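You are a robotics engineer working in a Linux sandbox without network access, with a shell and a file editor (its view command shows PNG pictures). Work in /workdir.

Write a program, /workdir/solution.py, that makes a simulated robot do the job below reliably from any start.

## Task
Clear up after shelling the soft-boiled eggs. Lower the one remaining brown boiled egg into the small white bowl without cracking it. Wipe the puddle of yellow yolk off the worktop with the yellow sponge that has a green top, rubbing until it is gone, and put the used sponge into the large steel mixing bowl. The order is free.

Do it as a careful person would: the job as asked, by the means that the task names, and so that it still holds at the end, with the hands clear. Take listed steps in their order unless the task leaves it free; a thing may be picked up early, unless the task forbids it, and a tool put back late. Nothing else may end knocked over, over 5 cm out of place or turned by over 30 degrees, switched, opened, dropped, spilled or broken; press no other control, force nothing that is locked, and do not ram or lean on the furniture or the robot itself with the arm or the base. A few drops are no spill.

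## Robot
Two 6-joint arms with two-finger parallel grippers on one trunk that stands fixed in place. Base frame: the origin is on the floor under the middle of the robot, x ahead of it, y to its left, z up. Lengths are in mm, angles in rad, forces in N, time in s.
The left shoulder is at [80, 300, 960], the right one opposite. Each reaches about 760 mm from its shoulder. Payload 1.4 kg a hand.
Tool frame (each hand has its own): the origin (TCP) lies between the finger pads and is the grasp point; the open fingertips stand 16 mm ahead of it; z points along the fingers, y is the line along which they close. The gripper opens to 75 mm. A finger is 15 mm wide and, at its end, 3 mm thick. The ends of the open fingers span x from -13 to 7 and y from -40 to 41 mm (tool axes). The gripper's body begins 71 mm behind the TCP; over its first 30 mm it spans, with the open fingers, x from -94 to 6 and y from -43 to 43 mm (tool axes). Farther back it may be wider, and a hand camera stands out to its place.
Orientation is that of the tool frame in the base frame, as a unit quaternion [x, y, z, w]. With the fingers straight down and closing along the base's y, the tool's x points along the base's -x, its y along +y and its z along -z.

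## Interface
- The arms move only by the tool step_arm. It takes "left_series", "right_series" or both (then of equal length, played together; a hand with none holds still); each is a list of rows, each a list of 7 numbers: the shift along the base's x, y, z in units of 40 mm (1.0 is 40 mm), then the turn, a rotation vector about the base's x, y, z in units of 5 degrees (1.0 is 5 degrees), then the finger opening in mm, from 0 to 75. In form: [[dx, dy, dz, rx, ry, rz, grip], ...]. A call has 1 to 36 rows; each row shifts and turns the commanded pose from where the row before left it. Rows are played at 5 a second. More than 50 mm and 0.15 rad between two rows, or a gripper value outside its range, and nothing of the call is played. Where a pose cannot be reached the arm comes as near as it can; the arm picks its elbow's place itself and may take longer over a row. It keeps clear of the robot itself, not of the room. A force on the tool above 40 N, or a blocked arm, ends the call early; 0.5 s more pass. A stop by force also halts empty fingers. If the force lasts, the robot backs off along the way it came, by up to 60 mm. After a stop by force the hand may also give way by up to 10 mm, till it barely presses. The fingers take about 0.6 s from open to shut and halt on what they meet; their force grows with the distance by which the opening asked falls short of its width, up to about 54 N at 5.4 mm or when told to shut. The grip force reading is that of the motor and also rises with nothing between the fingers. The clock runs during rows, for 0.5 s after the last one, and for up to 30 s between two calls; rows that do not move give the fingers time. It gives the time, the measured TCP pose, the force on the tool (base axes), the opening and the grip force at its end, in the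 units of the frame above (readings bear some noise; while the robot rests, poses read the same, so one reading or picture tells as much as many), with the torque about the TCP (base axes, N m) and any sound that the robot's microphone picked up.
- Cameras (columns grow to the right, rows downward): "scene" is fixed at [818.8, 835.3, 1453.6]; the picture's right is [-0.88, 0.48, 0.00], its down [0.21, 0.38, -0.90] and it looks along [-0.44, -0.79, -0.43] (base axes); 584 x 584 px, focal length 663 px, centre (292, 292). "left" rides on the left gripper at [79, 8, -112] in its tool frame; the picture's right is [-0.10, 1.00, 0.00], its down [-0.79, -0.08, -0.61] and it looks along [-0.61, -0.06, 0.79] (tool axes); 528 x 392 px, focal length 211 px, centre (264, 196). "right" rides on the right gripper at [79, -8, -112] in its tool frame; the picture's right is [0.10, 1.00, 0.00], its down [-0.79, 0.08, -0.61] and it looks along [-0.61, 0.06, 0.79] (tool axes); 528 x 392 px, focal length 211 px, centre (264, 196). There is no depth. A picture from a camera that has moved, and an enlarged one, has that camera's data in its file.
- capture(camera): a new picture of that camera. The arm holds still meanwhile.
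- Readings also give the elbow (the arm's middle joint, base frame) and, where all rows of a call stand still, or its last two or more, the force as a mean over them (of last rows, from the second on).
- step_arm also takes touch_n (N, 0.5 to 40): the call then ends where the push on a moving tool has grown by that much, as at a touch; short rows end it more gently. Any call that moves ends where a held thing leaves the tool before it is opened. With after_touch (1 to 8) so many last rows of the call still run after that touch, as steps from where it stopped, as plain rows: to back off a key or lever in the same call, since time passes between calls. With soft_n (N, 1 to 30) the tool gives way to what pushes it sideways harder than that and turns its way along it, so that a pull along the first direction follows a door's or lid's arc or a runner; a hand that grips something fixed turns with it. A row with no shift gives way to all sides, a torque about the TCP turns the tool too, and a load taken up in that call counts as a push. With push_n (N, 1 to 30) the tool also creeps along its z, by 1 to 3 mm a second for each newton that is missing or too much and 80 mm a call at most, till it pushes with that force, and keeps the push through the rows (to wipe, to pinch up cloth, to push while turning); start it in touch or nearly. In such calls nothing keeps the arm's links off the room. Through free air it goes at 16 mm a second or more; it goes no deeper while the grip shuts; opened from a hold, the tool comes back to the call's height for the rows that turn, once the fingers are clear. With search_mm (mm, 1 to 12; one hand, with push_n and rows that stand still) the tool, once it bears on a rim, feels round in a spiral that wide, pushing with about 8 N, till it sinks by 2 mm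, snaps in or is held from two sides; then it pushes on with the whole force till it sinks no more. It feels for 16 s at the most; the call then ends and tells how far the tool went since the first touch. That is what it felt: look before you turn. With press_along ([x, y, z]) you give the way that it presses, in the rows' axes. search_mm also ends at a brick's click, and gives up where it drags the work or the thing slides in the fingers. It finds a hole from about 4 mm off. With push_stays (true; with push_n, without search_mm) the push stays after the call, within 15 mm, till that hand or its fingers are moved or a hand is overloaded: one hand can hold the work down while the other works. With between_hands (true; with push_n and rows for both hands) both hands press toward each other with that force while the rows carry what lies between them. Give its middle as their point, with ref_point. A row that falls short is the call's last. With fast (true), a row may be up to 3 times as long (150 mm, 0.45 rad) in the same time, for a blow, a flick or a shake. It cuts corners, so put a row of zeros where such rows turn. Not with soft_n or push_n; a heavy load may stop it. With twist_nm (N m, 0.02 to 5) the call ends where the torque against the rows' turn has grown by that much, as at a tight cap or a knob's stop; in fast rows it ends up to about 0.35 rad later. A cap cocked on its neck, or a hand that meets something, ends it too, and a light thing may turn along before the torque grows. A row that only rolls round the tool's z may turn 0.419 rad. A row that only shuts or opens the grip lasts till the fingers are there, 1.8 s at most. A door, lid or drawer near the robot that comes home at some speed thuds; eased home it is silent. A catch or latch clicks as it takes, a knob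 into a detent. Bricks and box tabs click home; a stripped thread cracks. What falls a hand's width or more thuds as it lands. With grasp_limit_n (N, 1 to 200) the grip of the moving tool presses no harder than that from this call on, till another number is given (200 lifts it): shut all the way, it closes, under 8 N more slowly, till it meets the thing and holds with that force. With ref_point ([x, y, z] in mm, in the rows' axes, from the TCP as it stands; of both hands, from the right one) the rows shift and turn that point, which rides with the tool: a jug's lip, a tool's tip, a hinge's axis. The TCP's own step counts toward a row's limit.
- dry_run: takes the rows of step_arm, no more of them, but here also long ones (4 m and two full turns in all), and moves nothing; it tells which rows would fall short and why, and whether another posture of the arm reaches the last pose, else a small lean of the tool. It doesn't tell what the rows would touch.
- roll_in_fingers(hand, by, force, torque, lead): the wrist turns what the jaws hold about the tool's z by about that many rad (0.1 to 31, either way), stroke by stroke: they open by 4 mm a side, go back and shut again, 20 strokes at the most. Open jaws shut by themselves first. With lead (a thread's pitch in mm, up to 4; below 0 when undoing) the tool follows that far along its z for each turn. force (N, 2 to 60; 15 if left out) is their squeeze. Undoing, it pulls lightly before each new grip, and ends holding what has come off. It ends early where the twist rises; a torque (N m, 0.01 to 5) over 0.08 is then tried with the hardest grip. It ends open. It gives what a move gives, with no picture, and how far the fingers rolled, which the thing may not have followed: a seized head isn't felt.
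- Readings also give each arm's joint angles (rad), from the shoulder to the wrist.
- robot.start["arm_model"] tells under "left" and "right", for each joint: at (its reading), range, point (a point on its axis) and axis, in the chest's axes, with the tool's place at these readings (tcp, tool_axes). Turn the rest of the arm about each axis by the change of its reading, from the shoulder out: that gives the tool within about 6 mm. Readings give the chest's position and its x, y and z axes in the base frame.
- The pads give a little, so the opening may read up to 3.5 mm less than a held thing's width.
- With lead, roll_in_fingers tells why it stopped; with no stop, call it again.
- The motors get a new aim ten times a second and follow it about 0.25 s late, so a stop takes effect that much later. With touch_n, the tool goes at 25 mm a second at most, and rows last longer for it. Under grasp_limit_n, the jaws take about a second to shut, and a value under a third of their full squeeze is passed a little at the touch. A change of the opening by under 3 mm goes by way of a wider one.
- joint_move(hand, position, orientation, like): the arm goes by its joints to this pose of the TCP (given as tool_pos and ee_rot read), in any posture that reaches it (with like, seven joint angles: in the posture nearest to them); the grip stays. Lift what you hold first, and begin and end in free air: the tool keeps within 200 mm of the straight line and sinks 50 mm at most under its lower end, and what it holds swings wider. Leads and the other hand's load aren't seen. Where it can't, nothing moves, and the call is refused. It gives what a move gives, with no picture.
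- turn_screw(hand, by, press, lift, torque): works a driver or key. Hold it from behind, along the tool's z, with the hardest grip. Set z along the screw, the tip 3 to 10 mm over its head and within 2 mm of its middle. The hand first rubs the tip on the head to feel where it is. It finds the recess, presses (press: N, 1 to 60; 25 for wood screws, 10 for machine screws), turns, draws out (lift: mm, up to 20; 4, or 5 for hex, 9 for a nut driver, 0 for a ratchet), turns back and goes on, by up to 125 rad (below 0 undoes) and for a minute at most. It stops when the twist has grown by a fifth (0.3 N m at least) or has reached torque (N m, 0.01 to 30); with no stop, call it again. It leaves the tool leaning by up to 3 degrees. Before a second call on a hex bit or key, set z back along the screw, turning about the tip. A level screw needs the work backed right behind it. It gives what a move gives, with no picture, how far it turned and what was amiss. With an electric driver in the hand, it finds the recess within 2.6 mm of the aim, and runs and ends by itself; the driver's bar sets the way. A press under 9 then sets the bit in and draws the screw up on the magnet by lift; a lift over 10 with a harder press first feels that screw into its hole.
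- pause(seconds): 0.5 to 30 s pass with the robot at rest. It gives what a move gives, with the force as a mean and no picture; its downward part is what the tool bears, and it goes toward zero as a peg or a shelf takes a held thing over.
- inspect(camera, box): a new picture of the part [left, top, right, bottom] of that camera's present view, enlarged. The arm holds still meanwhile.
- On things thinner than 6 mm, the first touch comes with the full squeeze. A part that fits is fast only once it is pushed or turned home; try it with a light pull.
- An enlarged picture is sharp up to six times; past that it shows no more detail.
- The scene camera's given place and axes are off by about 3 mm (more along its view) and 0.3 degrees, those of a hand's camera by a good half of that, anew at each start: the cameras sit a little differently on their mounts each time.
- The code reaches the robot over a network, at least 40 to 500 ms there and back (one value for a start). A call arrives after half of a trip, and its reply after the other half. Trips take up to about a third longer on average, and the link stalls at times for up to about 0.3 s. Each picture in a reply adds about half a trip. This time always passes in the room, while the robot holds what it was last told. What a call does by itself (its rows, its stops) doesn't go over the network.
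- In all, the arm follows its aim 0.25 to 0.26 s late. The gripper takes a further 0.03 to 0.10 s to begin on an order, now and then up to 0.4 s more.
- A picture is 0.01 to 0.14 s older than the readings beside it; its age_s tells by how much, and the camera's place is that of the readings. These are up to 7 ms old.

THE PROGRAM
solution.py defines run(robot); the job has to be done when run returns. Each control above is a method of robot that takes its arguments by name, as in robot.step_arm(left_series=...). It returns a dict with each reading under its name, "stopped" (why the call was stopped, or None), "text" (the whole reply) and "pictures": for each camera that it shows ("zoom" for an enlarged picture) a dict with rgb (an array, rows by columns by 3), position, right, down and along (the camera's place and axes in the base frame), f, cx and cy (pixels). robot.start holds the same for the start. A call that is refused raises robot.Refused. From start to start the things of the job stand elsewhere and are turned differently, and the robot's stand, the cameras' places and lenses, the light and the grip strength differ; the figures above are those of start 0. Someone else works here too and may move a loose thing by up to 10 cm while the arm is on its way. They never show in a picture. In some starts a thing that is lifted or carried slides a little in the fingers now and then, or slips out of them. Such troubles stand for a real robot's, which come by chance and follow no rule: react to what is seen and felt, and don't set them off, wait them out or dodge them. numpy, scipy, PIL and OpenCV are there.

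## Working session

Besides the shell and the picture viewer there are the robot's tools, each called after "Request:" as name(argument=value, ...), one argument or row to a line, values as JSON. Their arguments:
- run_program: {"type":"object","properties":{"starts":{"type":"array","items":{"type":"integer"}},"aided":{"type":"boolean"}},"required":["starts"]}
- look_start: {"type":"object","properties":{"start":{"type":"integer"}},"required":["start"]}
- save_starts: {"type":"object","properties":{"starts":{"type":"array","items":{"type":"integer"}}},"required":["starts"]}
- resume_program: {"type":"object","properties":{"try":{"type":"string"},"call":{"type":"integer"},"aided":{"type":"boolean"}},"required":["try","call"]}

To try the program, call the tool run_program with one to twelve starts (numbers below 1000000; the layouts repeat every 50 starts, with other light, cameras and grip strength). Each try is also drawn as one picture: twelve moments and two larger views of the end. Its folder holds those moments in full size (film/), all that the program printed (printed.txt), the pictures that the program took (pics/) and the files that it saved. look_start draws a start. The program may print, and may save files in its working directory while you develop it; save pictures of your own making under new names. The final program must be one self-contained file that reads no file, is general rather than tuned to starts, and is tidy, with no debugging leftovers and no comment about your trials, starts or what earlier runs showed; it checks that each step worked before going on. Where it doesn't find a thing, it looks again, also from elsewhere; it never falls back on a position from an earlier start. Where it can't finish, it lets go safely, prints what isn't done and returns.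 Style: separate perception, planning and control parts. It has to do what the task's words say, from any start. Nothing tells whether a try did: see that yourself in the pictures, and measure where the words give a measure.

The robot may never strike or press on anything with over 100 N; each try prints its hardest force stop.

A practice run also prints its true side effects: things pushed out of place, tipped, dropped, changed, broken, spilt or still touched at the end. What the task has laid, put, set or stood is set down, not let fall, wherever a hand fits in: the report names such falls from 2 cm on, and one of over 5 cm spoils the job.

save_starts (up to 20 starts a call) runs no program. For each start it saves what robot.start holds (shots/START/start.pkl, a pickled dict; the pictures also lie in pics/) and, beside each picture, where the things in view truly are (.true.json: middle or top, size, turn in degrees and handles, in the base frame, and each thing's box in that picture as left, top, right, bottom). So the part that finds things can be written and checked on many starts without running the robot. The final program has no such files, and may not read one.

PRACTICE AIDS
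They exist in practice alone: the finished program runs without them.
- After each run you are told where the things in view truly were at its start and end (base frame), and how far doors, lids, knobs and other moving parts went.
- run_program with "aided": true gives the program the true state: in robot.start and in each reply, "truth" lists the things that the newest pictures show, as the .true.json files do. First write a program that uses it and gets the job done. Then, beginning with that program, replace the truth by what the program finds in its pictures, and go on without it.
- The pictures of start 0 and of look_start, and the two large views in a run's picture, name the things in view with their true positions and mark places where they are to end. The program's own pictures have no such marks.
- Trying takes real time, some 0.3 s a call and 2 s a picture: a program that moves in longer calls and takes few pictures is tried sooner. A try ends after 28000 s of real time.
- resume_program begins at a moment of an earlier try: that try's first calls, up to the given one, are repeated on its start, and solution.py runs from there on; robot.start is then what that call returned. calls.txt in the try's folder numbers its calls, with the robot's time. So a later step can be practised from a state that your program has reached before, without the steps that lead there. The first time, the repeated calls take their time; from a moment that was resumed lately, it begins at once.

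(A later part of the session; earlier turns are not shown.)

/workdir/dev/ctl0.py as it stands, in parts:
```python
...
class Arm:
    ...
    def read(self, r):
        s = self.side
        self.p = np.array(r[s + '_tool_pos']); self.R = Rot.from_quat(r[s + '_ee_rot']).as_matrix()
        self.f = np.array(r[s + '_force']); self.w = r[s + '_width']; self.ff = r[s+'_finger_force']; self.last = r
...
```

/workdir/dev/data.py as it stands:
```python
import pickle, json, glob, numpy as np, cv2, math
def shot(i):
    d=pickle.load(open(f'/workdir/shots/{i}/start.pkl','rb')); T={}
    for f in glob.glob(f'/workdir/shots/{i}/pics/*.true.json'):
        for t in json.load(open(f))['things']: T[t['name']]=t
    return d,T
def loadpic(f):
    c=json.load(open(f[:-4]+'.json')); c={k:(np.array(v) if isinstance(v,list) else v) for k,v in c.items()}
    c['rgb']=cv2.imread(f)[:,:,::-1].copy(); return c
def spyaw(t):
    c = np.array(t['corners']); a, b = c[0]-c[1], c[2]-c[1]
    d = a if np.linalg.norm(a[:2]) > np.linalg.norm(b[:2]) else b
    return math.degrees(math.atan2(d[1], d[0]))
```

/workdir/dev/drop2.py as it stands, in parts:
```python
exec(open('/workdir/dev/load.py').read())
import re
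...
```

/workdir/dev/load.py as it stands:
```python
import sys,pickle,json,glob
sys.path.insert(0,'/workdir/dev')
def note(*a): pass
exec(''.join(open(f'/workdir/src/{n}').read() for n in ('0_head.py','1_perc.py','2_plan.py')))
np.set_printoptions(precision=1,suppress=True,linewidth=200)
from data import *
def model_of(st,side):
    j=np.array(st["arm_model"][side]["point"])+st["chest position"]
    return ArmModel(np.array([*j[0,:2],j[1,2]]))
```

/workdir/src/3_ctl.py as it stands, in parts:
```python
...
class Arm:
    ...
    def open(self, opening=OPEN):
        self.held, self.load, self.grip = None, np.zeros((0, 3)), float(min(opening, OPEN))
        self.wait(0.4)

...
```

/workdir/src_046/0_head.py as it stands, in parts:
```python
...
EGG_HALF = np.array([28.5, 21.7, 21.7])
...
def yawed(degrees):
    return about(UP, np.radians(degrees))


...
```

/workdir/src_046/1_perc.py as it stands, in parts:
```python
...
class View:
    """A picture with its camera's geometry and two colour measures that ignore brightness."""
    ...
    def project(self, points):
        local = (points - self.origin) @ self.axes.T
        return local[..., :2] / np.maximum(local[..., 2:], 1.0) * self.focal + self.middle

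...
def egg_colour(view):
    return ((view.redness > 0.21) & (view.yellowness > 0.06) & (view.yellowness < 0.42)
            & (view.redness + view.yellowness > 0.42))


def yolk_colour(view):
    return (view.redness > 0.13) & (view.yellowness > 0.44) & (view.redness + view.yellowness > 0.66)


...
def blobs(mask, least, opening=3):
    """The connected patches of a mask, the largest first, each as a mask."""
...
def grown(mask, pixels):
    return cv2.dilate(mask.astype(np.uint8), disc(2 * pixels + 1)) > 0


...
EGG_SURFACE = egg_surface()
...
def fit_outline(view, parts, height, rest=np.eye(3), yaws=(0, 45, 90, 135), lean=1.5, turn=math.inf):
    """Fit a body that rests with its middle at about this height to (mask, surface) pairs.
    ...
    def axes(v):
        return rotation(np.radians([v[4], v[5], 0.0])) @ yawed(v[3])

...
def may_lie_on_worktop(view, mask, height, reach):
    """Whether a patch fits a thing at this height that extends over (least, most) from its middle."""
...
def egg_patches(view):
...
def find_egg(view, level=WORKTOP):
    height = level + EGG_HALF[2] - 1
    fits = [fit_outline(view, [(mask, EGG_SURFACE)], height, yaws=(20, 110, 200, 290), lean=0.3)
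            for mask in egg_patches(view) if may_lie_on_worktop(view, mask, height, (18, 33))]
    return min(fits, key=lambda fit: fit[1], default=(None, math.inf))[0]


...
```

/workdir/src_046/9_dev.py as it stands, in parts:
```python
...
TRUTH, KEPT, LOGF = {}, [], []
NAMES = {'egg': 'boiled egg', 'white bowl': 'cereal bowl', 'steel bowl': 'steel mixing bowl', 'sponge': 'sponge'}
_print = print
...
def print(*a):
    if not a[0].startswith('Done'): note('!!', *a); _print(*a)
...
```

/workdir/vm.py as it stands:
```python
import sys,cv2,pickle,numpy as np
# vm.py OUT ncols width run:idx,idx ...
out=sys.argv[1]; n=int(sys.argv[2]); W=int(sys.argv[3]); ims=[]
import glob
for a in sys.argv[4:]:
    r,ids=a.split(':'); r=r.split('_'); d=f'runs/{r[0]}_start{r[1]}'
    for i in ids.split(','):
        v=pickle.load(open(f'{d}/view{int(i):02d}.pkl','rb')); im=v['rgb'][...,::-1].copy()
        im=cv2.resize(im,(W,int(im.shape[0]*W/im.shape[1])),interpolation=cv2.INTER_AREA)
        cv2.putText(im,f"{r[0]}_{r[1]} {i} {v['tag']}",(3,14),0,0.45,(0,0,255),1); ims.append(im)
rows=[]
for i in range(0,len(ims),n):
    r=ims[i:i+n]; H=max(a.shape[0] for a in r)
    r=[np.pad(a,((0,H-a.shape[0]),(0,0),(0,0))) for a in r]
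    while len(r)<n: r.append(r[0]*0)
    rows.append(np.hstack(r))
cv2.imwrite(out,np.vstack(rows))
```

```bash
cd /workdir && grep -v "^  view\|^white bowl\|^egg grasp" runs/047_start622/log.txt | cut -c1-170 | sed -n 8,135p
```

```text
11 r travel<park 12 [ 279.2 -356.4 1059.2] h-15 t14 lag [-2 -2  4] F2 w75.0 0.0 | [517 -87 916] y-10 932.0 tool [-120  321  179] 
  see egg locate [551.3 209.4 919.4] 114 err [-8.7 22.4 -0.6] 4
set down 0.00 16.00 ahead 0.00 middle 931.50 929.23 gap 21.59 cost 1.49
MOVED cereal bowl [535.0, 349.0, 934.0] [543.0, 284.0, 934.0]
18 l travel<hover 27 [ 545.8  227.8 1039.8] h-45 t25 lag [-10   0  -6] F7 w75.0 0.0 | [560 187 920] y-70  tool [ 12 -31 123] 
  see white bowl scene [534.8 305.9 900. ] err [-8.2 21.9]
!! Setback: the egg is no longer in view
20 l wait<open<recover 2 [ 545.9  227.7 1039.8] h-45 t25 lag [-10   0  -6] F6 w75.0 0.1 | [560 187 920] y-70  tool [ 12 -31 123] 
22 l recover<succeeds 3 [ 546.   228.5 1036.8] h-45 t24 lag [-1 -1  2] F8 w75.0 0.1 | [560 187 920] y-70  tool [ 10 -30 121] 
renewed aim [-0.  -0.2  5.2]
  see egg locate [551.9 206.8 920.6] 114 err [-8.1 19.8  0.6] 4
set down 0.00 16.00 ahead 0.00 middle 931.50 929.23 gap 21.59 cost 1.60
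bowl look 0.00 60.00 38.00 hidden 0.12 steep 0.61 1.81
27 l travel<sight_bowl 15 [ 535.4  303.6 1025.2] h0 t37 lag [-1  2  5] F9 w75.0 0.1 | [560 187 920] y-70  tool [  44 -116   99] 
  see white bowl hand [542.8 287.9 908.2] err [-0.2  3.9]
bowl shift [ 0. 35.  0.] 0.00 18.00 -90.00 0.11
30 l wait<open<take_rim 2 [ 535.3  305.2 1024.9] h0 t37 lag [-1  1  5] F2 w40.0 0.2 | [560 187 920] y-70  tool [  45 -119   98] 
35 l travel<take_rim 21 [ 455.3  290.6 1029. ] h88 t18 lag [-2  0  0] F1 w40.0 0.0 | [560 187 920] y-70  tool [101 -69 136] 
  see white bowl rim [535.8 286.4 913.8] err [-7.2  2.4]
38 l reach<take_rim 10 [465.7 290.  978.8] h88 t18 lag [ 1 -2 -6] F2 w40.0 0.1 | [560 187 920] y-70  tool [101 -74  86] 
39 l shift<settle 1 [467.6 289.1 973.3] h88 t18 lag [ 1 -1 -6] F2 w40.0 0.0 | [560 187 920] y-70  tool [100 -74  80] 
40 l shift<close 3 [467.5 289.8 973.5] h88 t18 lag [ 0 -1 -3] F2 w40.0 0.1 | [560 187 920] y-70  tool [101 -74  80] 
MOVED cereal bowl [543.0, 284.0, 934.0] [543.0, 289.0, 935.0]
44 l wait<close<take_rim 2 [469.9 289.6 974.8] h88 t19 lag [-2 -1 -4] F4 w4.9 6.2 | [560 187 920] y-70  tool [100 -70  81] 
45 l wait<close<take_rim 2 [469.9 289.6 974.8] h88 t19 lag [-2 -1 -4] F4 w4.9 6.4 | [560 187 920] y-70  tool [100 -70  81] 
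MOVED cereal bowl [543.0, 289.0, 935.0] [541.0, 311.0, 936.0]
47 l reach<shift_bowl 7 [467.4 316.2 974.3] h88 t19 lag [-1  7 -6] F4 w4.9 7.7 | [560 187 920] y-70  tool [125 -74  85] 
MOVED cereal bowl [541.0, 311.0, 936.0] [541.0, 313.0, 936.0]
48 l shift<settle 1 [467.7 319.4 974.4] h88 t19 lag [-1  9 -8] F5 w4.9 6.4 | [560 187 920] y-70  tool [127 -74  86] 
MOVED cereal bowl [541.0, 313.0, 936.0] [540.0, 316.0, 936.0]
49 l shift<shift_bowl 3 [466.9 319.5 975. ] h88 t19 lag [ 1  3 -3] F5 w4.9 7.0 | [560 187 920] y-70  tool [128 -75  85] 
MOVED cereal bowl [540.0, 316.0, 936.0] [540.0, 314.0, 934.0]
51 l wait<open<shift_bowl 2 [466.9 319.3 975.4] h88 t19 lag [ 1  3 -3] F1 w39.9 0.1 | [560 187 920] y-70  tool [127 -75  86] 
53 l shift<shift_bowl 8 [ 450.1  322.4 1022.5] h89 t17 lag [-1  0  7] F3 w39.9 0.1 | [560 187 920] y-70  tool [132 -78 132] 
55 l wait<open<shift_bowl 2 [ 449.8  322.2 1024.4] h89 t17 lag [-1  0  5] F2 w74.9 0.0 | [560 187 920] y-70  tool [132 -77 134] 
bowl look 0.00 60.00 38.00 hidden 0.12 steep 0.61 1.81
60 l travel<sight_bowl 23 [ 535.6  323.8 1046.9] h3 t38 lag [ 0 -2 -3] F8 w74.9 0.1 | [560 187 920] y-70  tool [  66 -138  110] 
  see white bowl hand [540.3 315.4 907.5] err [0.3 1.4]
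!! Setback: the bowl stood too near the egg
62 l wait<open<recover 2 [ 535.6  323.7 1047. ] h3 t38 lag [ 0 -2 -3] F6 w74.9 0.0 | [560 187 920] y-70  tool [  66 -137  111] 
63 l recover<succeeds 3 [ 535.7  324.7 1048.5] h3 t38 lag [ 0 -1 -2] F6 w74.9 0.0 | [560 187 920] y-70  tool [  67 -139  111] 
renewed aim [-0.1 -0.8 -1.7]
  see egg locate [551.4 208.3 919.4] 114 err [-8.6 21.3 -0.6] 4
70 l travel<hover 21 [ 555.5  147.5 1036.1] h61 t41 lag [-3  1 -3] F7 w74.9 0.0 | [560 187 920] y-70  tool [ 40  44 108] 
  see egg stage 0 [557.3 180.8 927. ] 111 err [-2.7 -6.2  7. ] 1
73 l reach<hover 8 [538.4 162.3 969.2] h55 t41 lag [2 0 0] F9 w74.9 0.1 | [560 187 920] y-70  tool [ 7 -3 59] 
  see egg stage 1 [558.  182.9 922.8] 109 err [-2.  -4.1  2.8] -1
75 l reach<hover 5 [546.  161.8 969.8] h59 t43 lag [ 1 -1 -2] F8 w74.9 0.0 | [560 187 920] y-70  tool [13  2 56] 
  see egg stage 1 [557.8 181.9 923. ] 107 err [-2.2 -5.1  3. ] -3
78 l reach<pick_up 8 [555.2 175.1 918.9] h59 t44 lag [1 2 6] F7 w74.9 0.0 | [560 187 920] y-70  tool [-10   2   8] 
  see egg between [546.5 165.  923.7] -134 err [-13.5 -22.    3.7] -64
egg in tool [  6.2   2.2 -12.5]
79 l shift<straddle 4 [547.7 167.3 923.1] h58 t44 lag [ 0 -1  7] F5 w74.9 0.1 | [560 187 920] y-70  tool [-15   0  18] 
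  see egg between [541.7 159.2 926.1] -133 err [-18.3 -27.8   6.1] -63
egg in tool [ 5.3  0.9 -9.1]
81 l shift<straddle 3 [540.5 158.6 926.7] h59 t43 lag [ 1 -1  8] F8 w74.9 0.1 | [560 187 920] y-70  tool [-20  -2  28] 
  see egg between [553.4 170.8 924.6] 33 err [ -6.6 -16.2   4.6] -77
egg in tool [-11.   -4.7  13.3]
83 l shift<straddle 3 [548.1 162.2 937.7] h59 t44 lag [ 2  3 -3] F6 w74.9 0.1 | [560 187 920] y-70  tool [-8  3 32] 
  see egg between [558.6 185.6 922.6] 102 err [-1.4 -1.4  2.6] -8
!! Setback: the egg is not between the fingers
84 l wait<open<recover 2 [548.2 162.3 937.7] h59 t44 lag [ 2  3 -3] F6 w74.9 0.0 | [560 187 920] y-70  tool [-8  3 32] 
87 l recover<succeeds 11 [ 557.4  157.7 1023. ] h59 t46 lag [-3  2  2] F6 w74.9 0.1 | [560 187 920] y-70  tool [52 29 89] 
renewed aim [-2.8  1.8  2.5]
  see egg locate [551.6 208.6 919.6] 114 err [-8.4 21.6 -0.4] 4
90 l travel<hover 5 [ 561.6  143.1 1040.9] h61 t42 lag [-9  6 -8] F5 w74.9 0.0 | [560 187 920] y-70  tool [ 41  56 108] 
  see egg stage 0 [558.4 183.1 927.4] 112 err [-1.6 -3.9  7.4] 2
94 l reach<hover 9 [534.  166.3 959.2] h55 t40 lag [1 3 6] F2 w74.9 0.0 | [560 187 920] y-70  tool [ 1 -9 51] 
  see egg stage 1 [558.6 185.  923.4] 106 err [-1.4 -2.   3.4] -4
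96 l reach<hover 7 [553.7 162.7 978.2] h59 t44 lag [ 0  0 -3] F12 w74.9 0.1 | [560 187 920] y-70  tool [23 10 58] 
  see egg stage 1 [558.8 182.3 923. ] 112 err [-1.2 -4.7  3. ] 2
98 l reach<hover 3 [546.  161.2 962.3] h59 t44 lag [ 0 -1  2] F10 w74.9 0.0 | [560 187 920] y-70  tool [ 8  1 51] 
  see egg stage 1 [558.1 182.1 923.4] 107 err [-1.9 -4.9  3.4] -3
100 l reach<pick_up 7 [554.9 174.3 922.7] h59 t44 lag [1 3 7] F6 w74.9 0.1 | [560 187 920] y-70  tool [-8  2 11] 
  see egg between [544.4 161.8 924.9] -132 err [-15.6 -25.2   4.9] -62
egg in tool [ 10.2   2.5 -12.7]
102 l shift<straddle 5 [546.9 165.3 926.4] h59 t44 lag [-1 -1  7] F8 w74.9 0.1 | [560 187 920] y-70  tool [-14   0  22] 
  see egg between [547.  164.6 924.3] -139 err [-13.  -22.4   4.3] -69
egg in tool [ 1.8 -0.5  1.1]
104 l shift<close 3 [545.8 165.7 922.9] h58 t44 lag [ 1 -1  6] F6 w74.9 0.1 | [560 187 920] y-70  tool [-17  -1  20] 
107 l wait<close<pick_up 2 [546.5 164.9 923.2] h59 t44 lag [0 0 6] F3 w44.9 9.0 | [556 190 920] y-73  tool [-17   5  21] 
108 l wait<close<pick_up 2 [546.5 164.8 923.2] h59 t44 lag [0 0 6] F4 w44.9 8.5 | [556 190 920] y-73  tool [-17   5  21] 
  see egg between [541.4 161.3 925.3] -130 err [-14.6 -28.7   5.3] -57
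egg held [ 2.6  2.6 -5.4]
109 l wait<open<pick_up 2 [546.6 165.1 923.3] h59 t44 lag [0 0 6] F6 w74.9 0.1 | [556 190 920] y-72  tool [-17   5  20] 
  see egg between [541.2 164.2 924.6] -131 err [-14.8 -25.8   4.6] -59
egg in tool [ 1.7  4.2 -3.4]
111 l shift<straddle 2 [541.5 162.9 924.7] h59 t44 lag [-1 -1  7] F8 w74.9 0.1 | [556 190 920] y-72  tool [-19   2  25] 
  see egg between [541.4 165.3 925.8] -133 err [-14.6 -24.7   5.8] -61
egg in tool [-2.2  1.4  0.6]
112 l shift<straddle 1 [538.5 162.6 926. ] h59 t44 lag [ 1 -1  9] F9 w74.9 0.0 | [556 190 920] y-72  tool [-19  -1  27] 
  see egg between [544.  169.  924.2] -141 err [-12.  -21.    4.2] -69
egg in tool [-4.8 -1.3  7. ]
113 l shift<straddle 2 [540.3 163.4 930. ] h59 t44 lag [2 1 5] F3 w74.9 0.0 | [556 190 920] y-72  tool [-15   0  29] 
  see egg between [544.8 170.6 924.5] -139 err [-11.2 -19.4   4.5] -67
egg in tool [-2.3 -0.1  9.8]
115 l shift<straddle 2 [542.1 164.5 930.1] h59 t44 lag [2 3 2] F1 w74.9 0.1 | [556 190 920] y-72  tool [-14   1  27] 
  see egg between [550.6 177.1 924.3] 33 err [ -5.4 -12.9   4.3] -75
egg in tool [-6.9 -0.7 14.6]
116 l shift<straddle 3 [548.9 172.8 928.4] h59 t44 lag [1 2 1] F10 w74.9 0.0 | [556 190 920] y-72  tool [-7  3 19] 
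!! Setback: the fingers do not come to rest round the egg
117 l wait<open<recover 2 [549.  173.2 928.1] h59 t44 lag [0 2 2] F4 w74.9 0.0 | [556 190 920] y-72  tool [-7  3 18] 
120 l recover<succeeds 12 [ 558.2  168.  1023.9] h58 t46 lag [-2  2  2] F9 w74.9 0.0 | [556 190 920] y-72  tool [59 28 84] 
renewed aim [-2.3  1.9  0.9]
  see egg locate [547.8 213.2 919.3] 108 err [-8.2 23.2 -0.7] 0
124 l travel<hover 5 [ 555.5  153.9 1031. ] h61 t39 lag [-2  3  4] F2 w74.9 0.0 | [556 190 920] y-72  tool [ 37  42 102] 
  see egg stage 0 [555.3 186.4 927.8] 108 err [-0.7 -3.6  7.8] 0
127 l reach<hover 7 [538.8 169.1 977. ] h59 t43 lag [ 1 -2  0] F2 w74.9 0.0 | [556 190 920] y-72  tool [20 -4 60] 
  see egg stage 1 [554.3 185.6 923. ] 107 err [-1.7 -4.4  3. ] -1
129 l reach<hover 3 [543.8 164.  971.4] h59 t41 lag [ 0 -1 -3] F14 w74.9 0.2 | [556 190 920] y-72  tool [13  4 57] 
  see egg stage 1 [554.6 187.2 922.9] 108 err [-1.4 -2.8  2.9] 0
132 l reach<pick_up 8 [550.8 181.7 919. ] h59 t41 lag [1 1 5] F6 w74.9 0.1 | [556 190 920] y-72  tool [-8  0  6] 
  see egg between [541.4 167.2 926.3] -132 err [-14.6 -22.8   6.3] -60
egg in tool [  8.2   0.7 -16.9]
134 l shift<straddle 5 [542.2 170.5 925. ] h59 t41 lag [ 1 -2  7] F1 w74.9 0.0 | [556 190 920] y-72  tool [-15  -2  19] 
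  see egg between [543.5 169.4 924.5] -140 err [-12.5 -20.6   4.5] -68
egg in tool [ 0.5 -1.7  0.2]
135 l shift<straddle 1 [542.7 168.2 931.1] h59 t41 lag [ 0 -3  2] F4 w74.9 0.1 | [556 190 920] y-72  tool [-12   0  25] 
  see egg between [554.3 185.7 923.1] 95 err [-1.7 -4.3  3.1] -13
egg in tool [-10.5  -1.   19.8]
137 l shift<straddle 4 [550.4 177.2 930.3] h59 t41 lag [ 0  0 -2] F3 w74.9 0.1 | [556 190 920] y-72  tool [-4  2 17] 
  see egg between [555.2 187.8 923.1] 94 err [-0.8 -2.2  3.1] -14
egg in tool [-3.9  1.4 13.1]
138 l shift<straddle 2 [552.1 182.7 923.7] h59 t41 lag [1 0 1] F6 w74.9 0.0 | [556 190 920] y-72  tool [-4  0  8] 
  see egg between [545.1 171.5 923.7] -139 err [-10.9 -18.5   3.7] -67
egg in tool [ 9.9  0.3 -8.8]
140 l shift<straddle 4 [547.  173.5 923. ] h59 t41 lag [-1 -2  4] F2 w74.9 0.0 | [556 190 920] y-72  tool [-12   1  15] 
!! Setback: the fingers do not come to rest round the egg
```

```bash
cd /workdir && grep "^  view" runs/047_start622/log.txt | head -14 | cut -c1-40 | tr '\n' ';'; python3 vm.py m.png 3 520 047_622:0,6,7,8,9,10
```

```text
  view 0 hover offsets [ 0.2  1.3 -0.7  ;  view 1 sight_bowl offsets [ 0.4  1.3 -;  view 2 take_rim offsets [ 0.9  1.5 -0.;  view 3 sight_bowl offsets [ 0.8  1.5 -;  view 4 hover offsets [ 0.8  1.6 -0.4  ;  view 5 hover offsets [ 0.8  1.6 -0.4  ;  view 6 hover offsets [ 0.8  1.6 -0.4  ;  view 7 egg_off_grip offsets [ 0.8  1.6;  view 8 egg_off_grip offsets [ 0.8  1.6;  view 9 egg_off_grip offsets [ 0.8  1.6;  view 10 egg_off_grip offsets [ 0.8  1.;  view 11 hover offsets [ 0.6  1.6 -0.4 ;  view 12 hover offsets [ 0.6  1.6 -0.4 ;  view 13 hover offsets [ 0.6  1.6 -0.4 ;
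```

View /workdir/m.png

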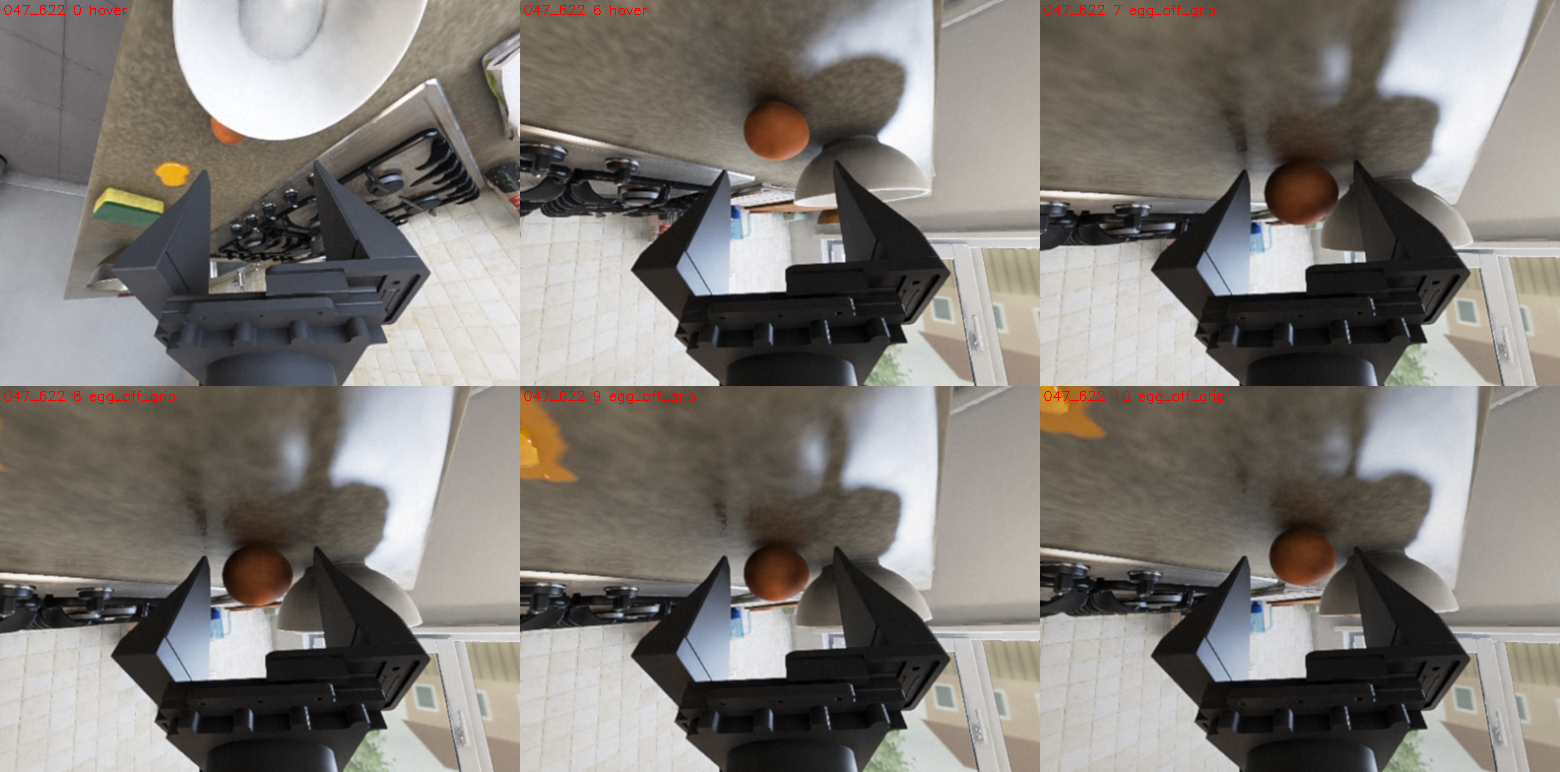

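```bash
cd /workdir && sed -n 200,391p src/1_perc.py
```

```text
def find_egg(view, level=WORKTOP):
    height = level + EGG_HALF[2] - 1
    fits = [fit_outline(view, [(mask, EGG_SURFACE)], height, yaws=(20, 110, 200, 290), lean=0.3)
            for mask in egg_patches(view) if may_lie_on_worktop(view, mask, height, (18, 33))]
    return min(fits, key=lambda fit: fit[1], default=(None, math.inf))[0]


def likeness(view, sponge, mask, green):
    """The share of a patch's pixels that have the colour which the sponge would give them."""
    whole, scourer, foam = (view.silhouette(surface @ sponge.axes.T + sponge.centre)
                            for surface in (SPONGE_SURFACE, SCOURER_SURFACE, FOAM_SURFACE))
    if (view.origin - sponge.centre) @ sponge.axes[:, 2] < SPONGE_HALF[2] - SCOURER:
        scourer &= ~foam
    return (whole & mask & (scourer == green)).sum() / (whole & view.clear | mask).sum()


def find_sponge(view, level=WORKTOP):
    """The sponge: flat with its green side up, or else propped up, on a long side or upside down."""
    green, found = green_colour(view), [(0.0, None)]
    for mask in blobs(sponge_colour(view), 120):
        scourer = blobs(mask & green, 25, opening=2)
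        if not scourer:
            continue
        whole, top = (mask, SPONGE_SURFACE), (scourer[0], SCOURER_SURFACE)
        if may_lie_on_worktop(view, mask, level + 24, (30, 70)):
            for quarters, propped in ((0, 0), (0, 18), (1, 0), (2, 0), (3, 0), (2, 18)):
                rest = about(X, quarters * math.pi / 2)
                sponge = fit_outline(view, [whole] if quarters else [whole, top],
                                     level + np.abs(rest[2]) @ SPONGE_HALF + propped, rest, lean=1.5 + propped)[0]
                match = 0.0 if sponge is None else likeness(view, sponge, mask, green) - propped / 400
                note('sponge likeness', float(match), quarters)  #DEV
                if match > 0.86:
                    return sponge
                if match > 0.7:
                    found.append((match, sponge))
        if top[0].sum() > 80 and may_lie_on_worktop(view, top[0], level + 28, (28, 66)):
            sponge, misfit = fit_outline(view, [top], level + SPONGE_HALF[2])  # the foam may blend with yolk or glare
            found.append((0.7 - misfit / 10, sponge))
    return max(found, key=lambda entry: entry[0])[1]


def find_caught_sponge(view, known):
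    """The sponge, taken to be turned as is known: seen from low down, its outline does not tell."""
    fits = [fit_outline(view, [(mask, SPONGE_SURFACE)], known.centre[2], known.axes, yaws=(0,), lean=1.0, turn=0.5)
            for mask in blobs(sponge_colour(view), 120) if (mask & covered_by(view, known, 0)).any()]
    return min(fits, key=lambda fit: fit[1], default=(None, math.inf))[0]


# ---- Yolk, by its colour

def covered_by(view, thing, margin, surface=SPONGE_SURFACE):
    """The part of the picture that a thing covers, when enlarged by the margin."""
    return view.silhouette((surface + margin * np.sign(surface)) @ thing.axes.T + thing.centre)


def find_puddle(view, level=WORKTOP, sponge=None):
    """The middle of the largest patch of wet yolk on the worktop."""
    mask = yolk_colour(view) & (view.value > 0.5)
    if sponge is not None:
        mask &= ~covered_by(view, sponge, 6)
    for patch in blobs(mask, 25):
        points = view.on_level(pixels_of(patch), level + 2)
        _, radius = cv2.minEnclosingCircle(points[:, :2].astype(np.float32))
        if np.all(in_work_area(points)) and 9 < radius < 85:
            return np.array([*np.median(points[:, :2], axis=0), level])
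    return None


def find_smears(view, centres, radius, covered):
    """The spots round these places on the worktop that bear yolk, one for each square mm, and the share seen.

    The first place is the puddle's. Farther than `radius` in front of it, the worktop ends.
    """
    low, high = centres.min(axis=0) - radius, centres.max(axis=0) + radius
    xs, ys = np.arange(centres[0, 0] - radius, high[0]), np.arange(low[1], high[1])
    spots = grid(xs, ys, [centres[0, 2]]).reshape(len(xs), len(ys), 3)
    pixels = view.project(spots)
    inside = np.any([flat_distance(spots, centre) <= radius for centre in centres], axis=0)
    seen = inside & (sample(view.clear & ~covered, pixels) > 0.99)
    if not seen.any():
        return spots[seen], 0.0
    red, yellow = (sample(image, pixels) for image in (view.redness, view.yellowness))
    red, yellow = red - np.median(red[seen]), yellow - np.median(yellow[seen])
    tint, yellowish = red + yellow, seen & (yellow > 0.06)
    stains = yellowish & (red > 0.07) & (tint > 0.19)
    stains = cv2.morphologyEx(stains.astype(np.uint8), cv2.MORPH_OPEN, np.ones((2, 2))) > 0
    drops = yellowish & (tint - median_filter(tint, 11) > 0.13) & (flat_distance(spots, centres[0]) < 0.9 * radius)
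    return spots[stains | drops], seen.sum() / inside.sum()


# ---- Bowls, by the edges of their rim and wall

class Edges:
    """Tells how well the edges of a picture run along given curves."""

    def __init__(self, view, blur):
        self.view = view
        grey = np.log(view.rgb.astype(np.float32).mean(axis=2) + 25)
        grey = cv2.GaussianBlur(grey, (0, 0), 0.8)
        dv, du = np.gradient(grey)
        strength = du ** 2 + dv ** 2
        weight = view.clear * max(1, blur / 1.6) / (strength + 0.035 * np.sqrt(strength) + 1e-5)
        self.fields = [cv2.GaussianBlur(field * weight, (0, 0), blur) for field in (du ** 2 - dv ** 2, 2 * du * dv)]
        self.clutter = cv2.GaussianBlur(np.abs(grey - cv2.GaussianBlur(grey, (0, 0), 2.0)), (0, 0), 1.0) * view.clear

    def along(self, points, tangents):
        """From 1 on a sharp edge along the curve, over 0 on a blank, to -1 on one across it."""
        pixels = self.view.project(points)
        u, v = np.moveaxis(unit(self.view.project(points + tangents) - pixels), -1, 0)
        cos, sin = (sample(field, pixels) for field in self.fields)
        return cos * (v ** 2 - u ** 2) - sin * 2 * u * v


def bowl_flanks(view, shape, feet):
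    """The two curves along which the camera sees the wall end, for a bowl at each of these places."""
    radii, heights = np.array(shape.wall[1:]).T
    z = np.linspace(0.25, 0.85, 7) * shape.height
    r = np.interp(z, heights, radii)
    x, y, height = (view.origin - feet).T[..., None, None]
    cosine = (r - np.gradient(r, z) * (z - height)) / np.maximum(np.hypot(x, y), 1)
    angle = np.arctan2(y, x) + np.array([[-1], [1]]) * np.arccos(np.clip(cosine, -1, 1))
    return feet[:, None, None] + np.stack([r * np.cos(angle), r * np.sin(angle), z + 0 * angle], axis=-1), cosine < 1


def bowl_score(edges, shape, feet, count):
    """How well the picture shows this bowl at each of these places: an unbroken rim round a smooth inside."""
    ring = circle(count)
    top = feet[:, None] + UP * shape.height
    outer, inner = (edges.along(top + ring * radius, np.cross(UP, ring))
                    for radius in (shape.radius, shape.radius - shape.lip))
    unbroken = minimum_filter1d(np.maximum(outer, inner), 1 + count // 14, mode="wrap").clip(0)
    in_view = edges.view.sees(top + ring * shape.radius).mean(axis=1)
    rim = (0.35 * unbroken + 0.3 * outer + 0.15 * inner).mean(axis=1) / np.maximum(in_view, 0.6)
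    points, exposed = bowl_flanks(edges.view, shape, feet)
    flanks = (edges.along(points, unit(np.gradient(points, axis=2))) * exposed).mean(axis=(1, 2))
    mouth = top + ring * np.resize((0.3, 0.8, 0.55, 0.7), count)[:, None] * (shape.radius - shape.lip)
    clutter = (sample(edges.clutter, edges.view.project(mouth)).mean(axis=1)
               / np.maximum(edges.view.sees(mouth).mean(axis=1), 0.1))
    return rim + 0.2 * flanks - 2 * clutter


def find_bowl(view, shape, near, within, level=WORKTOP, slack=0.0, strictness=1.0):
    """The middle of the bowl's foot. `slack` is how far its height may differ from the level."""
    steps = np.arange(-within, within + 1, 7)
    feet = grid(near[0] + steps, near[1] + steps, level + np.unique([-0.55 * slack, 0, 0.55 * slack]))
    top = feet + UP * shape.height
    feet = feet[in_work_area(feet) & view.shows(view.project(top), -80) & (unit(view.origin - top)[:, 2] > 0.2)]
    if not len(feet):
        return None
    pixels_per_mm = view.focal / np.linalg.norm(view.origin - (*near[:2], level + shape.height))
    stages = [(step, Edges(view, np.clip(0.5 + 0.5 * step * pixels_per_mm, 0.7, 7))) for step in (7, 3.5, 1.5, 0.5)]
    rough, found = bowl_score(stages[0][1], shape, feet, 36), []
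    for _ in range(4):
        foot = feet[rough.argmax()]
        rough[np.linalg.norm(feet - foot, axis=1) < 16] = -1
        for step, edges in stages[1:]:
            steps = np.arange(-3, 4) * step
            tries = foot + grid(steps, steps, steps if slack else [0])
            tries = tries[np.abs(tries[:, 2] - level) <= slack]
            scores = bowl_score(edges, shape, tries, 92)
            foot = tries[scores.argmax()]
        found.append((scores.max(), foot))
    score, foot = max(found, key=lambda entry: entry[0])
    note(shape.name, float(score), float(max([s for s, f in found if flat_distance(f, foot) > 25], default=0)))  #DEV
    return foot if score > strictness * shape.least_score else None


def covered_by_bowl(view, shape, foot):
    """The part of the picture that a bowl covers, with a margin."""
    rings = [foot + UP * height + circle(24) * (radius + 12) for radius, height in shape.wall]
    return view.silhouette(np.vstack(rings))


def share_in_bowl(view, mask, shape, foot):
    """How much of a bowl's mouth a colour mask fills."""
    mouth = view.silhouette(foot + UP * shape.height + circle(36) * (shape.radius - shape.lip))
    return (mask & mouth).sum() / max(mouth.sum(), 1)


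# ---- The room's straight edges, which show how a hand's camera is truly turned

def straight_edges(view):
    """For each straight edge in a hand's picture, the normal of its plane of sight and a weight."""
    grey = cv2.createCLAHE(3.0, (4, 4)).apply(cv2.cvtColor(view.rgb, cv2.COLOR_RGB2GRAY))
    lines = cv2.createLineSegmentDetector().detect(grey)[0]
    ends = np.zeros((0, 2, 2)) if lines is None else lines.reshape(-1, 2, 2).astype(float)
    length = np.linalg.norm(ends[:, 0] - ends[:, 1], axis=1)
    usable = (sample(view.clear, ends.mean(axis=1)) > 0.5) & (length > 14)
    rays = view.rays(ends[usable])
    return unit(np.cross(rays[:, 0], rays[:, 1])), np.minimum(length[usable], 60) / 30
```

```bash
cd /workdir && cat > /tmp/mask.py <<'EOF'
exec(open('/workdir/dev/load.py').read())
ims=[]
for spec in sys.argv[1:]:
    r,ns=spec.split(':'); a,b=r.split('_')
    for n in ns.split(','):
        v=pickle.load(open(f'/workdir/runs/{a}_start{b}/view{int(n):02d}.pkl','rb')); V=View(v)
        e=find_egg(V,v['level']); c=V.project(e.centre if e is not None else v['pose'][0]).astype(int)
        S=3; im=cv2.resize(V.rgb,None,fx=S,fy=S,interpolation=cv2.INTER_NEAREST)
        for m in egg_patches(V):
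            cs,_=cv2.findContours(cv2.resize(m.astype(np.uint8),None,fx=S,fy=S,interpolation=cv2.INTER_NEAREST),0,1); cv2.drawContours(im,cs,-1,(0,255,0),1)
        if e is not None:
            h=cv2.convexHull(((V.project(EGG_SURFACE@e.axes.T+e.centre)+.5)*S).astype(np.int32)); cv2.polylines(im,[h],True,(0,128,255),1)
        im=np.pad(im,((200,200),(200,200),(0,0)))[c[1]*S:c[1]*S+400,c[0]*S+20:c[0]*S+380].copy()
        cv2.putText(im,f'{r}:{n}',(3,14),0,.5,(255,0,0),1); ims.append(im)
while len(ims)%4: ims.append(ims[0]*0)
cv2.imwrite('/workdir/m.png',np.vstack([np.hstack(ims[i:i+4]) for i in range(0,len(ims),4)])[:,:,::-1])
EOF
python3 /tmp/mask.py 047_622:7,8,9,10
```

```text
(no output)
```

View /workdir/m.png

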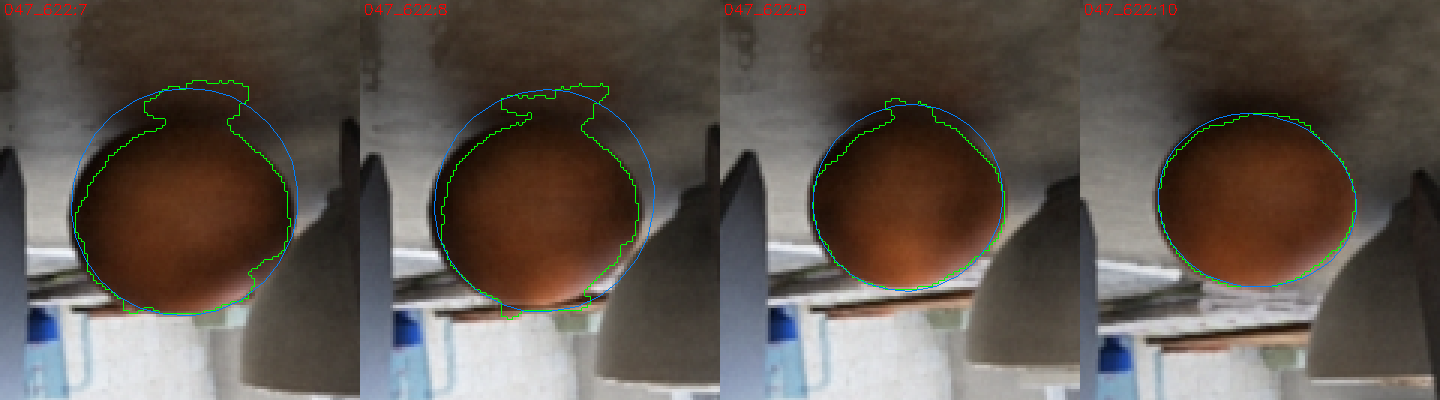

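```bash
cd /workdir && nproc && cat > /tmp/ev.py <<'EOF'
exec(open('/workdir/dev/load.py').read())
import os,re
from multiprocessing import Pool
cv2.setNumThreads(1)
def patches(view,k):
    yolk = grown(yolk_colour(view), 1)
    tint = view.redness + 0.5 * view.yellowness
    glow = tint * view.value
    for rough in blobs(egg_colour(view) & ~yolk, 50, opening=5):
        size=math.sqrt(rough.sum())
        near = grown(rough, 2 + int(0.1 * size))
        around = grown(near, 3) & ~near
        shaded, lit = (measure > 0.5 * (np.percentile(measure[rough], 60) + max(np.median(measure[around]), floor))
                       for measure, floor in ((tint, 0.2), (glow, 0.1)))
        for m in blobs(near & (shaded | lit) & ~yolk, 50, opening=5)[:1]:
            if k:
                from scipy.ndimage import binary_fill_holes
                m=(blobs(binary_fill_holes(m),50,opening=1+2*int(k*math.sqrt(m.sum())))+[m])[0]
            yield m
def fe(view,level,k,known=None,turn=None):
    height = level + EGG_HALF[2] - 1
    kw=dict(yaws=(20,110,200,290)) if known is None else dict(rest=yawed(known.yaw),yaws=(0,),turn=turn)
    fits = [fit_outline(view, [(mask, EGG_SURFACE)], height, lean=0.3, **kw) for mask in patches(view,k) if may_lie_on_worktop(view, mask, height, (18, 33))]
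    return min(fits, key=lambda fit: fit[1], default=(None, math.inf))[0]
VAR=[(0,None),(.25,None),(0,3),(.25,3),(.25,6),(.32,3)]
def job(d):
    out=[]; last=None
    for l in open(d+'/log.txt'):
        if not l.startswith('  view'): continue
        n,tag=l.split()[1:3]
        if tag not in('hover','egg_off_grip'): continue
        if not os.path.exists(f'{d}/view{int(n):02d}.pkl'): break
        v=pickle.load(open(f'{d}/view{int(n):02d}.pkl','rb'))
        if v['side']!='left': break
        if 'boiled egg' not in v['truth']: break
        t=np.array(v['truth']['boiled egg']['centre'])
        if t[2]<0: break
        if tag=='hover': hv=v,t; last=None; continue
        if last is None:
            last=[fe(View(hv[0]),hv[0]['level'],k) for k,_ in VAR]
            if None in last: print('none',d,n); break
        V=View(v); row=[]
        for (k,turn),kn in zip(VAR,last):
            e=fe(V,v['level'],k,kn if turn else None,turn)
            row.append(((e.centre-t)-(kn.centre-hv[1]))@v['pose'][1] if e else np.full(3,50.))
        out.append((d.split('/')[-1]+':'+n,np.array(row)))
    return out
ds=[os.path.dirname(f) for f in sorted(glob.glob('/workdir/runs/0*/log.txt')) if int(f.split('/')[3][:3])>=27]
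with Pool(os.cpu_count()) as p: R=sum(p.map(job,ds),[])
E=np.array([r[1] for r in R]); print(len(E))
for i,v in enumerate(VAR):
    e=E[:,i]; n=np.linalg.norm(e-np.median(e,0),axis=1); print(v,'median',np.median(e,0),'p50/90/99/max',np.percentile(n,[50,90,99,100]),[R[j][0] for j in np.argsort(-n)[:4]])
EOF
OMP_NUM_THREADS=1 OPENBLAS_NUM_THREADS=1 timeout 560 python3 /tmp/ev.py
```

```text
2
351
(0, None) median [-0.1 -0.5  3.4] p50/90/99/max [ 1.6  6.9 85.1 85.1] ['029_start24:32', '029_start24:10', '029_start24:20', '029_start24:25']
(0.25, None) median [-0.1 -0.5  3.2] p50/90/99/max [ 1.5  5.1 85.2 85.2] ['029_start24:56', '029_start24:20', '029_start24:15', '029_start24:10']
(0, 3) median [-0.1 -0.4  3.3] p50/90/99/max [ 1.4  4.2 85.  85. ] ['029_start24:56', '029_start24:20', '029_start24:32', '029_start24:43']
(0.25, 3) median [-0.3 -0.4  3.5] p50/90/99/max [ 1.4  3.1 85.  85. ] ['029_start24:25', '029_start24:32', '029_start24:43', '029_start24:56']
(0.25, 6) median [-0.2 -0.4  3.4] p50/90/99/max [ 1.4  3.  85.1 85.1] ['029_start24:32', '029_start24:10', '029_start24:56', '029_start24:25']
(0.32, 3) median [-0.3 -0.5  3.6] p50/90/99/max [ 1.4  3.  85.1 85.1] ['029_start24:56', '029_start24:32', '029_start24:10', '029_start24:15']
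```

```bash
cd /workdir && grep -n "stops so far" runs/047_start660/log.txt | head -1 | cut -c1-330; n=$(grep -n "stops so far" runs/047_start660/log.txt | head -1 | cut -d: -f1); sed -n "$((n-8)),$((n+3))p" runs/047_start660/log.txt | cut -c1-170; echo; grep -E "^smears|rub<wipe|touch_down|look_at_yolk" runs/047_start660/log.txt | tail -32 | cut -c1-150; echo; grep -B5 "force holds" runs/047_start622/log.txt | cut -c1-170
```

```text
159:171 r travel<sight_sponge 8 [ 612.4 -120.5 1016.9] h19 t40 lag [ 3 -3 11] F7 w74.9 0.1 | [ 674 -114  916] y38 932.0 tool [ 19 -14 116] {'stops so far': '1, the hardest at 40 N'}
steel bowl 0.50 0.00
sponge likeness 0.86 0
sponge likeness 0.76 0
sponge likeness 0.00 1
sponge likeness 0.21 2
sponge likeness 0.00 3
sponge likeness 0.06 2
  see sponge locate [ 668.  -106.3  909.5] 37 err [-6.   7.7 -6.5] -2
171 r travel<sight_sponge 8 [ 612.4 -120.5 1016.9] h19 t40 lag [ 3 -3 11] F7 w74.9 0.1 | [ 674 -114  916] y38 932.0 tool [ 19 -14 116] {'stops so far': '1, the hardest at
  view 17 sight_sponge offsets [-0.3  5.4 -0.1 -1.3]
sponge likeness 0.89 0
  see sponge sight [ 665.9 -111.2  916.4] 36 err [-8.1  2.8  0.4] -2

  view 68 look_at_yolk offsets [-0.2 -3.8 -1.   1.3]
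smears 15 seen 1.00
1021 r shift<touch_down 3 [467.   47.9 952.3] h35 t45 lag [ -5  -3 -16] F5 w36.3 6.4 | [476  32 917] y36 934.0 tool [ 26 -18  24] {'stops so far': '1,
1022 r shift<touch_down 2 [467.6  48.9 951. ] h36 t45 lag [ -6  -4 -19] F6 w36.7 7.1 | [476  33 916] y36 933.0 tool [ 27 -18  23] {'stops so far': '1,
1023 r shift<touch_down 1 [467.9  49.  950.2] h35 t46 lag [ -7  -5 -20] F6 w36.7 7.1 | [477  33 916] y36 933.0 tool [ 26 -18  23] {'stops so far': '1,
1029 r rub<wipe 28 [462.7  43.3 979. ] h36 t42 lag [1 1 3] F5 w36.3 5.5 | [472  29 939] y37 960.0 tool [ 28 -17  29] {'stops so far': '1, the hardest 
1031 r rub<wipe 7 [469.7  43.4 951.8] h35 t45 lag [ -1  -6 -20] F7 w36.3 6.4 | [477  30 917] y36 934.0 tool [ 26 -15  23] {'stops so far': '1, the har
1038 r rub<wipe 30 [465.7  37.8 978.8] h35 t43 lag [3 0 3] F9 w36.3 5.8 | [474  26 939] y38 960.0 tool [ 27 -14  29] {'stops so far': '1, the hardest 
1040 r rub<wipe 8 [461.8  53.9 952.4] h35 t45 lag [ -3  -3 -20] F5 w36.3 6.5 | [471  38 917] y36 935.0 tool [ 26 -19  24] {'stops so far': '1, the har
1047 r rub<wipe 32 [458.1  50.5 980.7] h35 t43 lag [1 0 1] F4 w36.3 5.6 | [467  36 941] y38 961.0 tool [ 28 -17  28] {'stops so far': '1, the hardest 
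1049 r rub<wipe 8 [473.7  37.1 952.2] h35 t45 lag [ -1  -6 -20] F5 w36.3 6.6 | [481  24 917] y36 935.0 tool [ 26 -15  24] {'stops so far': '1, the har
1056 r rub<wipe 28 [469.4  31.6 977.9] h35 t42 lag [4 0 4] F4 w36.3 6.2 | [477  20 938] y38 959.0 tool [ 27 -14  29] {'stops so far': '1, the hardest 
  view 69 look_at_yolk offsets [-0.2 -3.8 -1.   1.3]
  view 70 look_at_yolk offsets [-0.2 -3.8 -1.   1.3]
smears 16 seen 1.00
1066 r shift<touch_down 3 [467.3  48.  952. ] h35 t45 lag [ -5  -3 -16] F2 w36.3 6.6 | [476  32 917] y36 934.0 tool [ 26 -18  23] {'stops so far': '1,
1067 r shift<touch_down 2 [467.5  48.7 950.8] h35 t46 lag [ -6  -4 -19] F5 w36.7 7.1 | [477  33 916] y36 933.0 tool [ 26 -18  23] {'stops so far': '1,
1068 r shift<touch_down 1 [467.6  48.7 950.6] h35 t46 lag [ -6  -5 -21] F5 w36.7 6.8 | [477  33 916] y36 933.0 tool [ 26 -18  23] {'stops so far': '1,
1074 r rub<wipe 28 [462.3  43.1 978.4] h35 t43 lag [2 1 4] F3 w36.3 5.7 | [472  29 939] y37 959.0 tool [ 27 -17  29] {'stops so far': '1, the hardest 
1076 r rub<wipe 7 [469.8  41.7 952.4] h35 t45 lag [ -1  -4 -20] F4 w36.3 6.6 | [477  29 917] y36 935.0 tool [ 26 -15  24] {'stops so far': '1, the har
1083 r rub<wipe 28 [466.4  37.5 980.5] h35 t43 lag [2 0 2] F5 w36.3 6.0 | [475  25 941] y37 962.0 tool [ 27 -15  29] {'stops so far': '1, the hardest 
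1085 r rub<wipe 8 [461.6  54.4 952.4] h36 t45 lag [ -2  -4 -20] F4 w36.3 6.7 | [471  39 917] y36 935.0 tool [ 26 -18  24] {'stops so far': '1, the har
1091 r rub<wipe 30 [456.7  49.4 980.3] h35 t43 lag [3 1 2] F5 w36.3 5.8 | [466  36 940] y38 961.0 tool [ 27 -16  30] {'stops so far': '1, the hardest 
1094 r rub<wipe 7 [464.1  49.  951.9] h35 t45 lag [  0  -5 -19] F5 w36.3 6.6 | [472  36 917] y36 934.0 tool [ 25 -15  24] {'stops so far': '1, the har
1100 r rub<wipe 28 [460.6  44.6 979.1] h35 t43 lag [3 0 3] F3 w36.3 6.2 | [469  32 939] y38 960.0 tool [ 28 -15  29] {'stops so far': '1, the hardest 
  view 71 look_at_yolk offsets [-0.2 -3.8 -1.   1.3]
  view 72 look_at_yolk offsets [-0.2 -3.8 -1.   1.3]
smears 15 seen 1.00
1125 r shift<touch_down 4 [ 589.2 -374.   958.3] h-8 t34 lag [-3 -1 -2] F5 w36.3 6.1 | [ 588 -370  926] y-10 947.0 tool [20  4 26] {'stops so far': '1
1126 r shift<touch_down 5 [ 590.1 -374.3  953.2] h-8 t35 lag [-7  0 -8] F7 w36.3 6.2 | [ 589 -370  924] y-7 946.0 tool [18  4 23] {'stops so far': '1,
1127 r shift<touch_down 2 [ 590.4 -374.   951. ] h-8 t36 lag [ -8   0 -12] F7 w36.3 6.7 | [ 589 -370  923] y-8 945.0 tool [18  4 21] {'stops so far': 
1128 r shift<touch_down 1 [ 590.2 -374.1  950.8] h-8 t36 lag [ -9   0 -14] F7 w36.3 6.4 | [ 589 -370  923] y-8 945.0 tool [18  4 21] {'stops so far': 

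537 r rub<wipe 9 [497.  120.  966.7] h32 t44 lag [ -6  15 -42] F2 w35.5 5.4 | [487 121 948] y32 968.0 tool [19  6  8] {'right hand out of reach, approached as far as the 
538 r rub<wipe 46 [499.7 122.1 971.6] h32 t45 lag [-13   8   0] F2 w35.5 5.7 | [493 127 963] y32 983.0 tool [8 8 4] {'right hand out of reach, approached as far as the ar
539 r rub<wipe 46 [498.9 122.  977.9] h32 t45 lag [-13   8  -6] F7 w35.5 6.1 | [488 122 957] y32 977.0 tool [21  6  8] {'right hand out of reach, approached as far as the
542 r rub<wipe 20 [565.   45.8 956.1] h32 t43 lag [ 49 -45 -34] F1 w35.5 6.1 | [556  49 940] y32 959.0 tool [15  7  8] {'right hand out of reach, approached as far as the
546 l travel<park 16 [ 276.9  355.6 1066.4] h15 t16 lag [ 0  3 -3] F2 w59.1 0.0 | [533 316 928] y-136  tool [-190 -104  199] 
!! Setback: a force holds the hand back
--
582 r rub<wipe 51 [488.8  99.4 982.9] h32 t45 lag [ -4  23 -19] F14 w35.5 5.6 | [481 103 967] y32 987.0 tool [15  7  8] 
587 r rub<wipe 19 [618.1 -18.9 931.4] h32 t45 lag [ -2  21 -19] F13 w35.5 6.2 | [609 -17 920] y32 939.0 tool [13  6  3] 
594 r rub<wipe 32 [607.1 -25.8 966.4] h32 t45 lag [ -5  20 -12] F4 w35.5 5.9 | [597 -25 951] y32 970.0 tool [17  6  5] 
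597 r rub<wipe 19 [491.2 105.4 977.8] h32 t45 lag [ -7  26 -64] F6 w35.5 5.9 | [483 109 962] y33 981.0 tool [15  7  8] {'right hand out of reach, approached as far as the
601 l travel<park 16 [ 278.9  355.2 1065.7] h15 t16 lag [-2  3 -3] F3 w59.1 0.1 | [533 316 928] y-136  tool [-189 -102  198] 
!! Setback: a force holds the hand back
```

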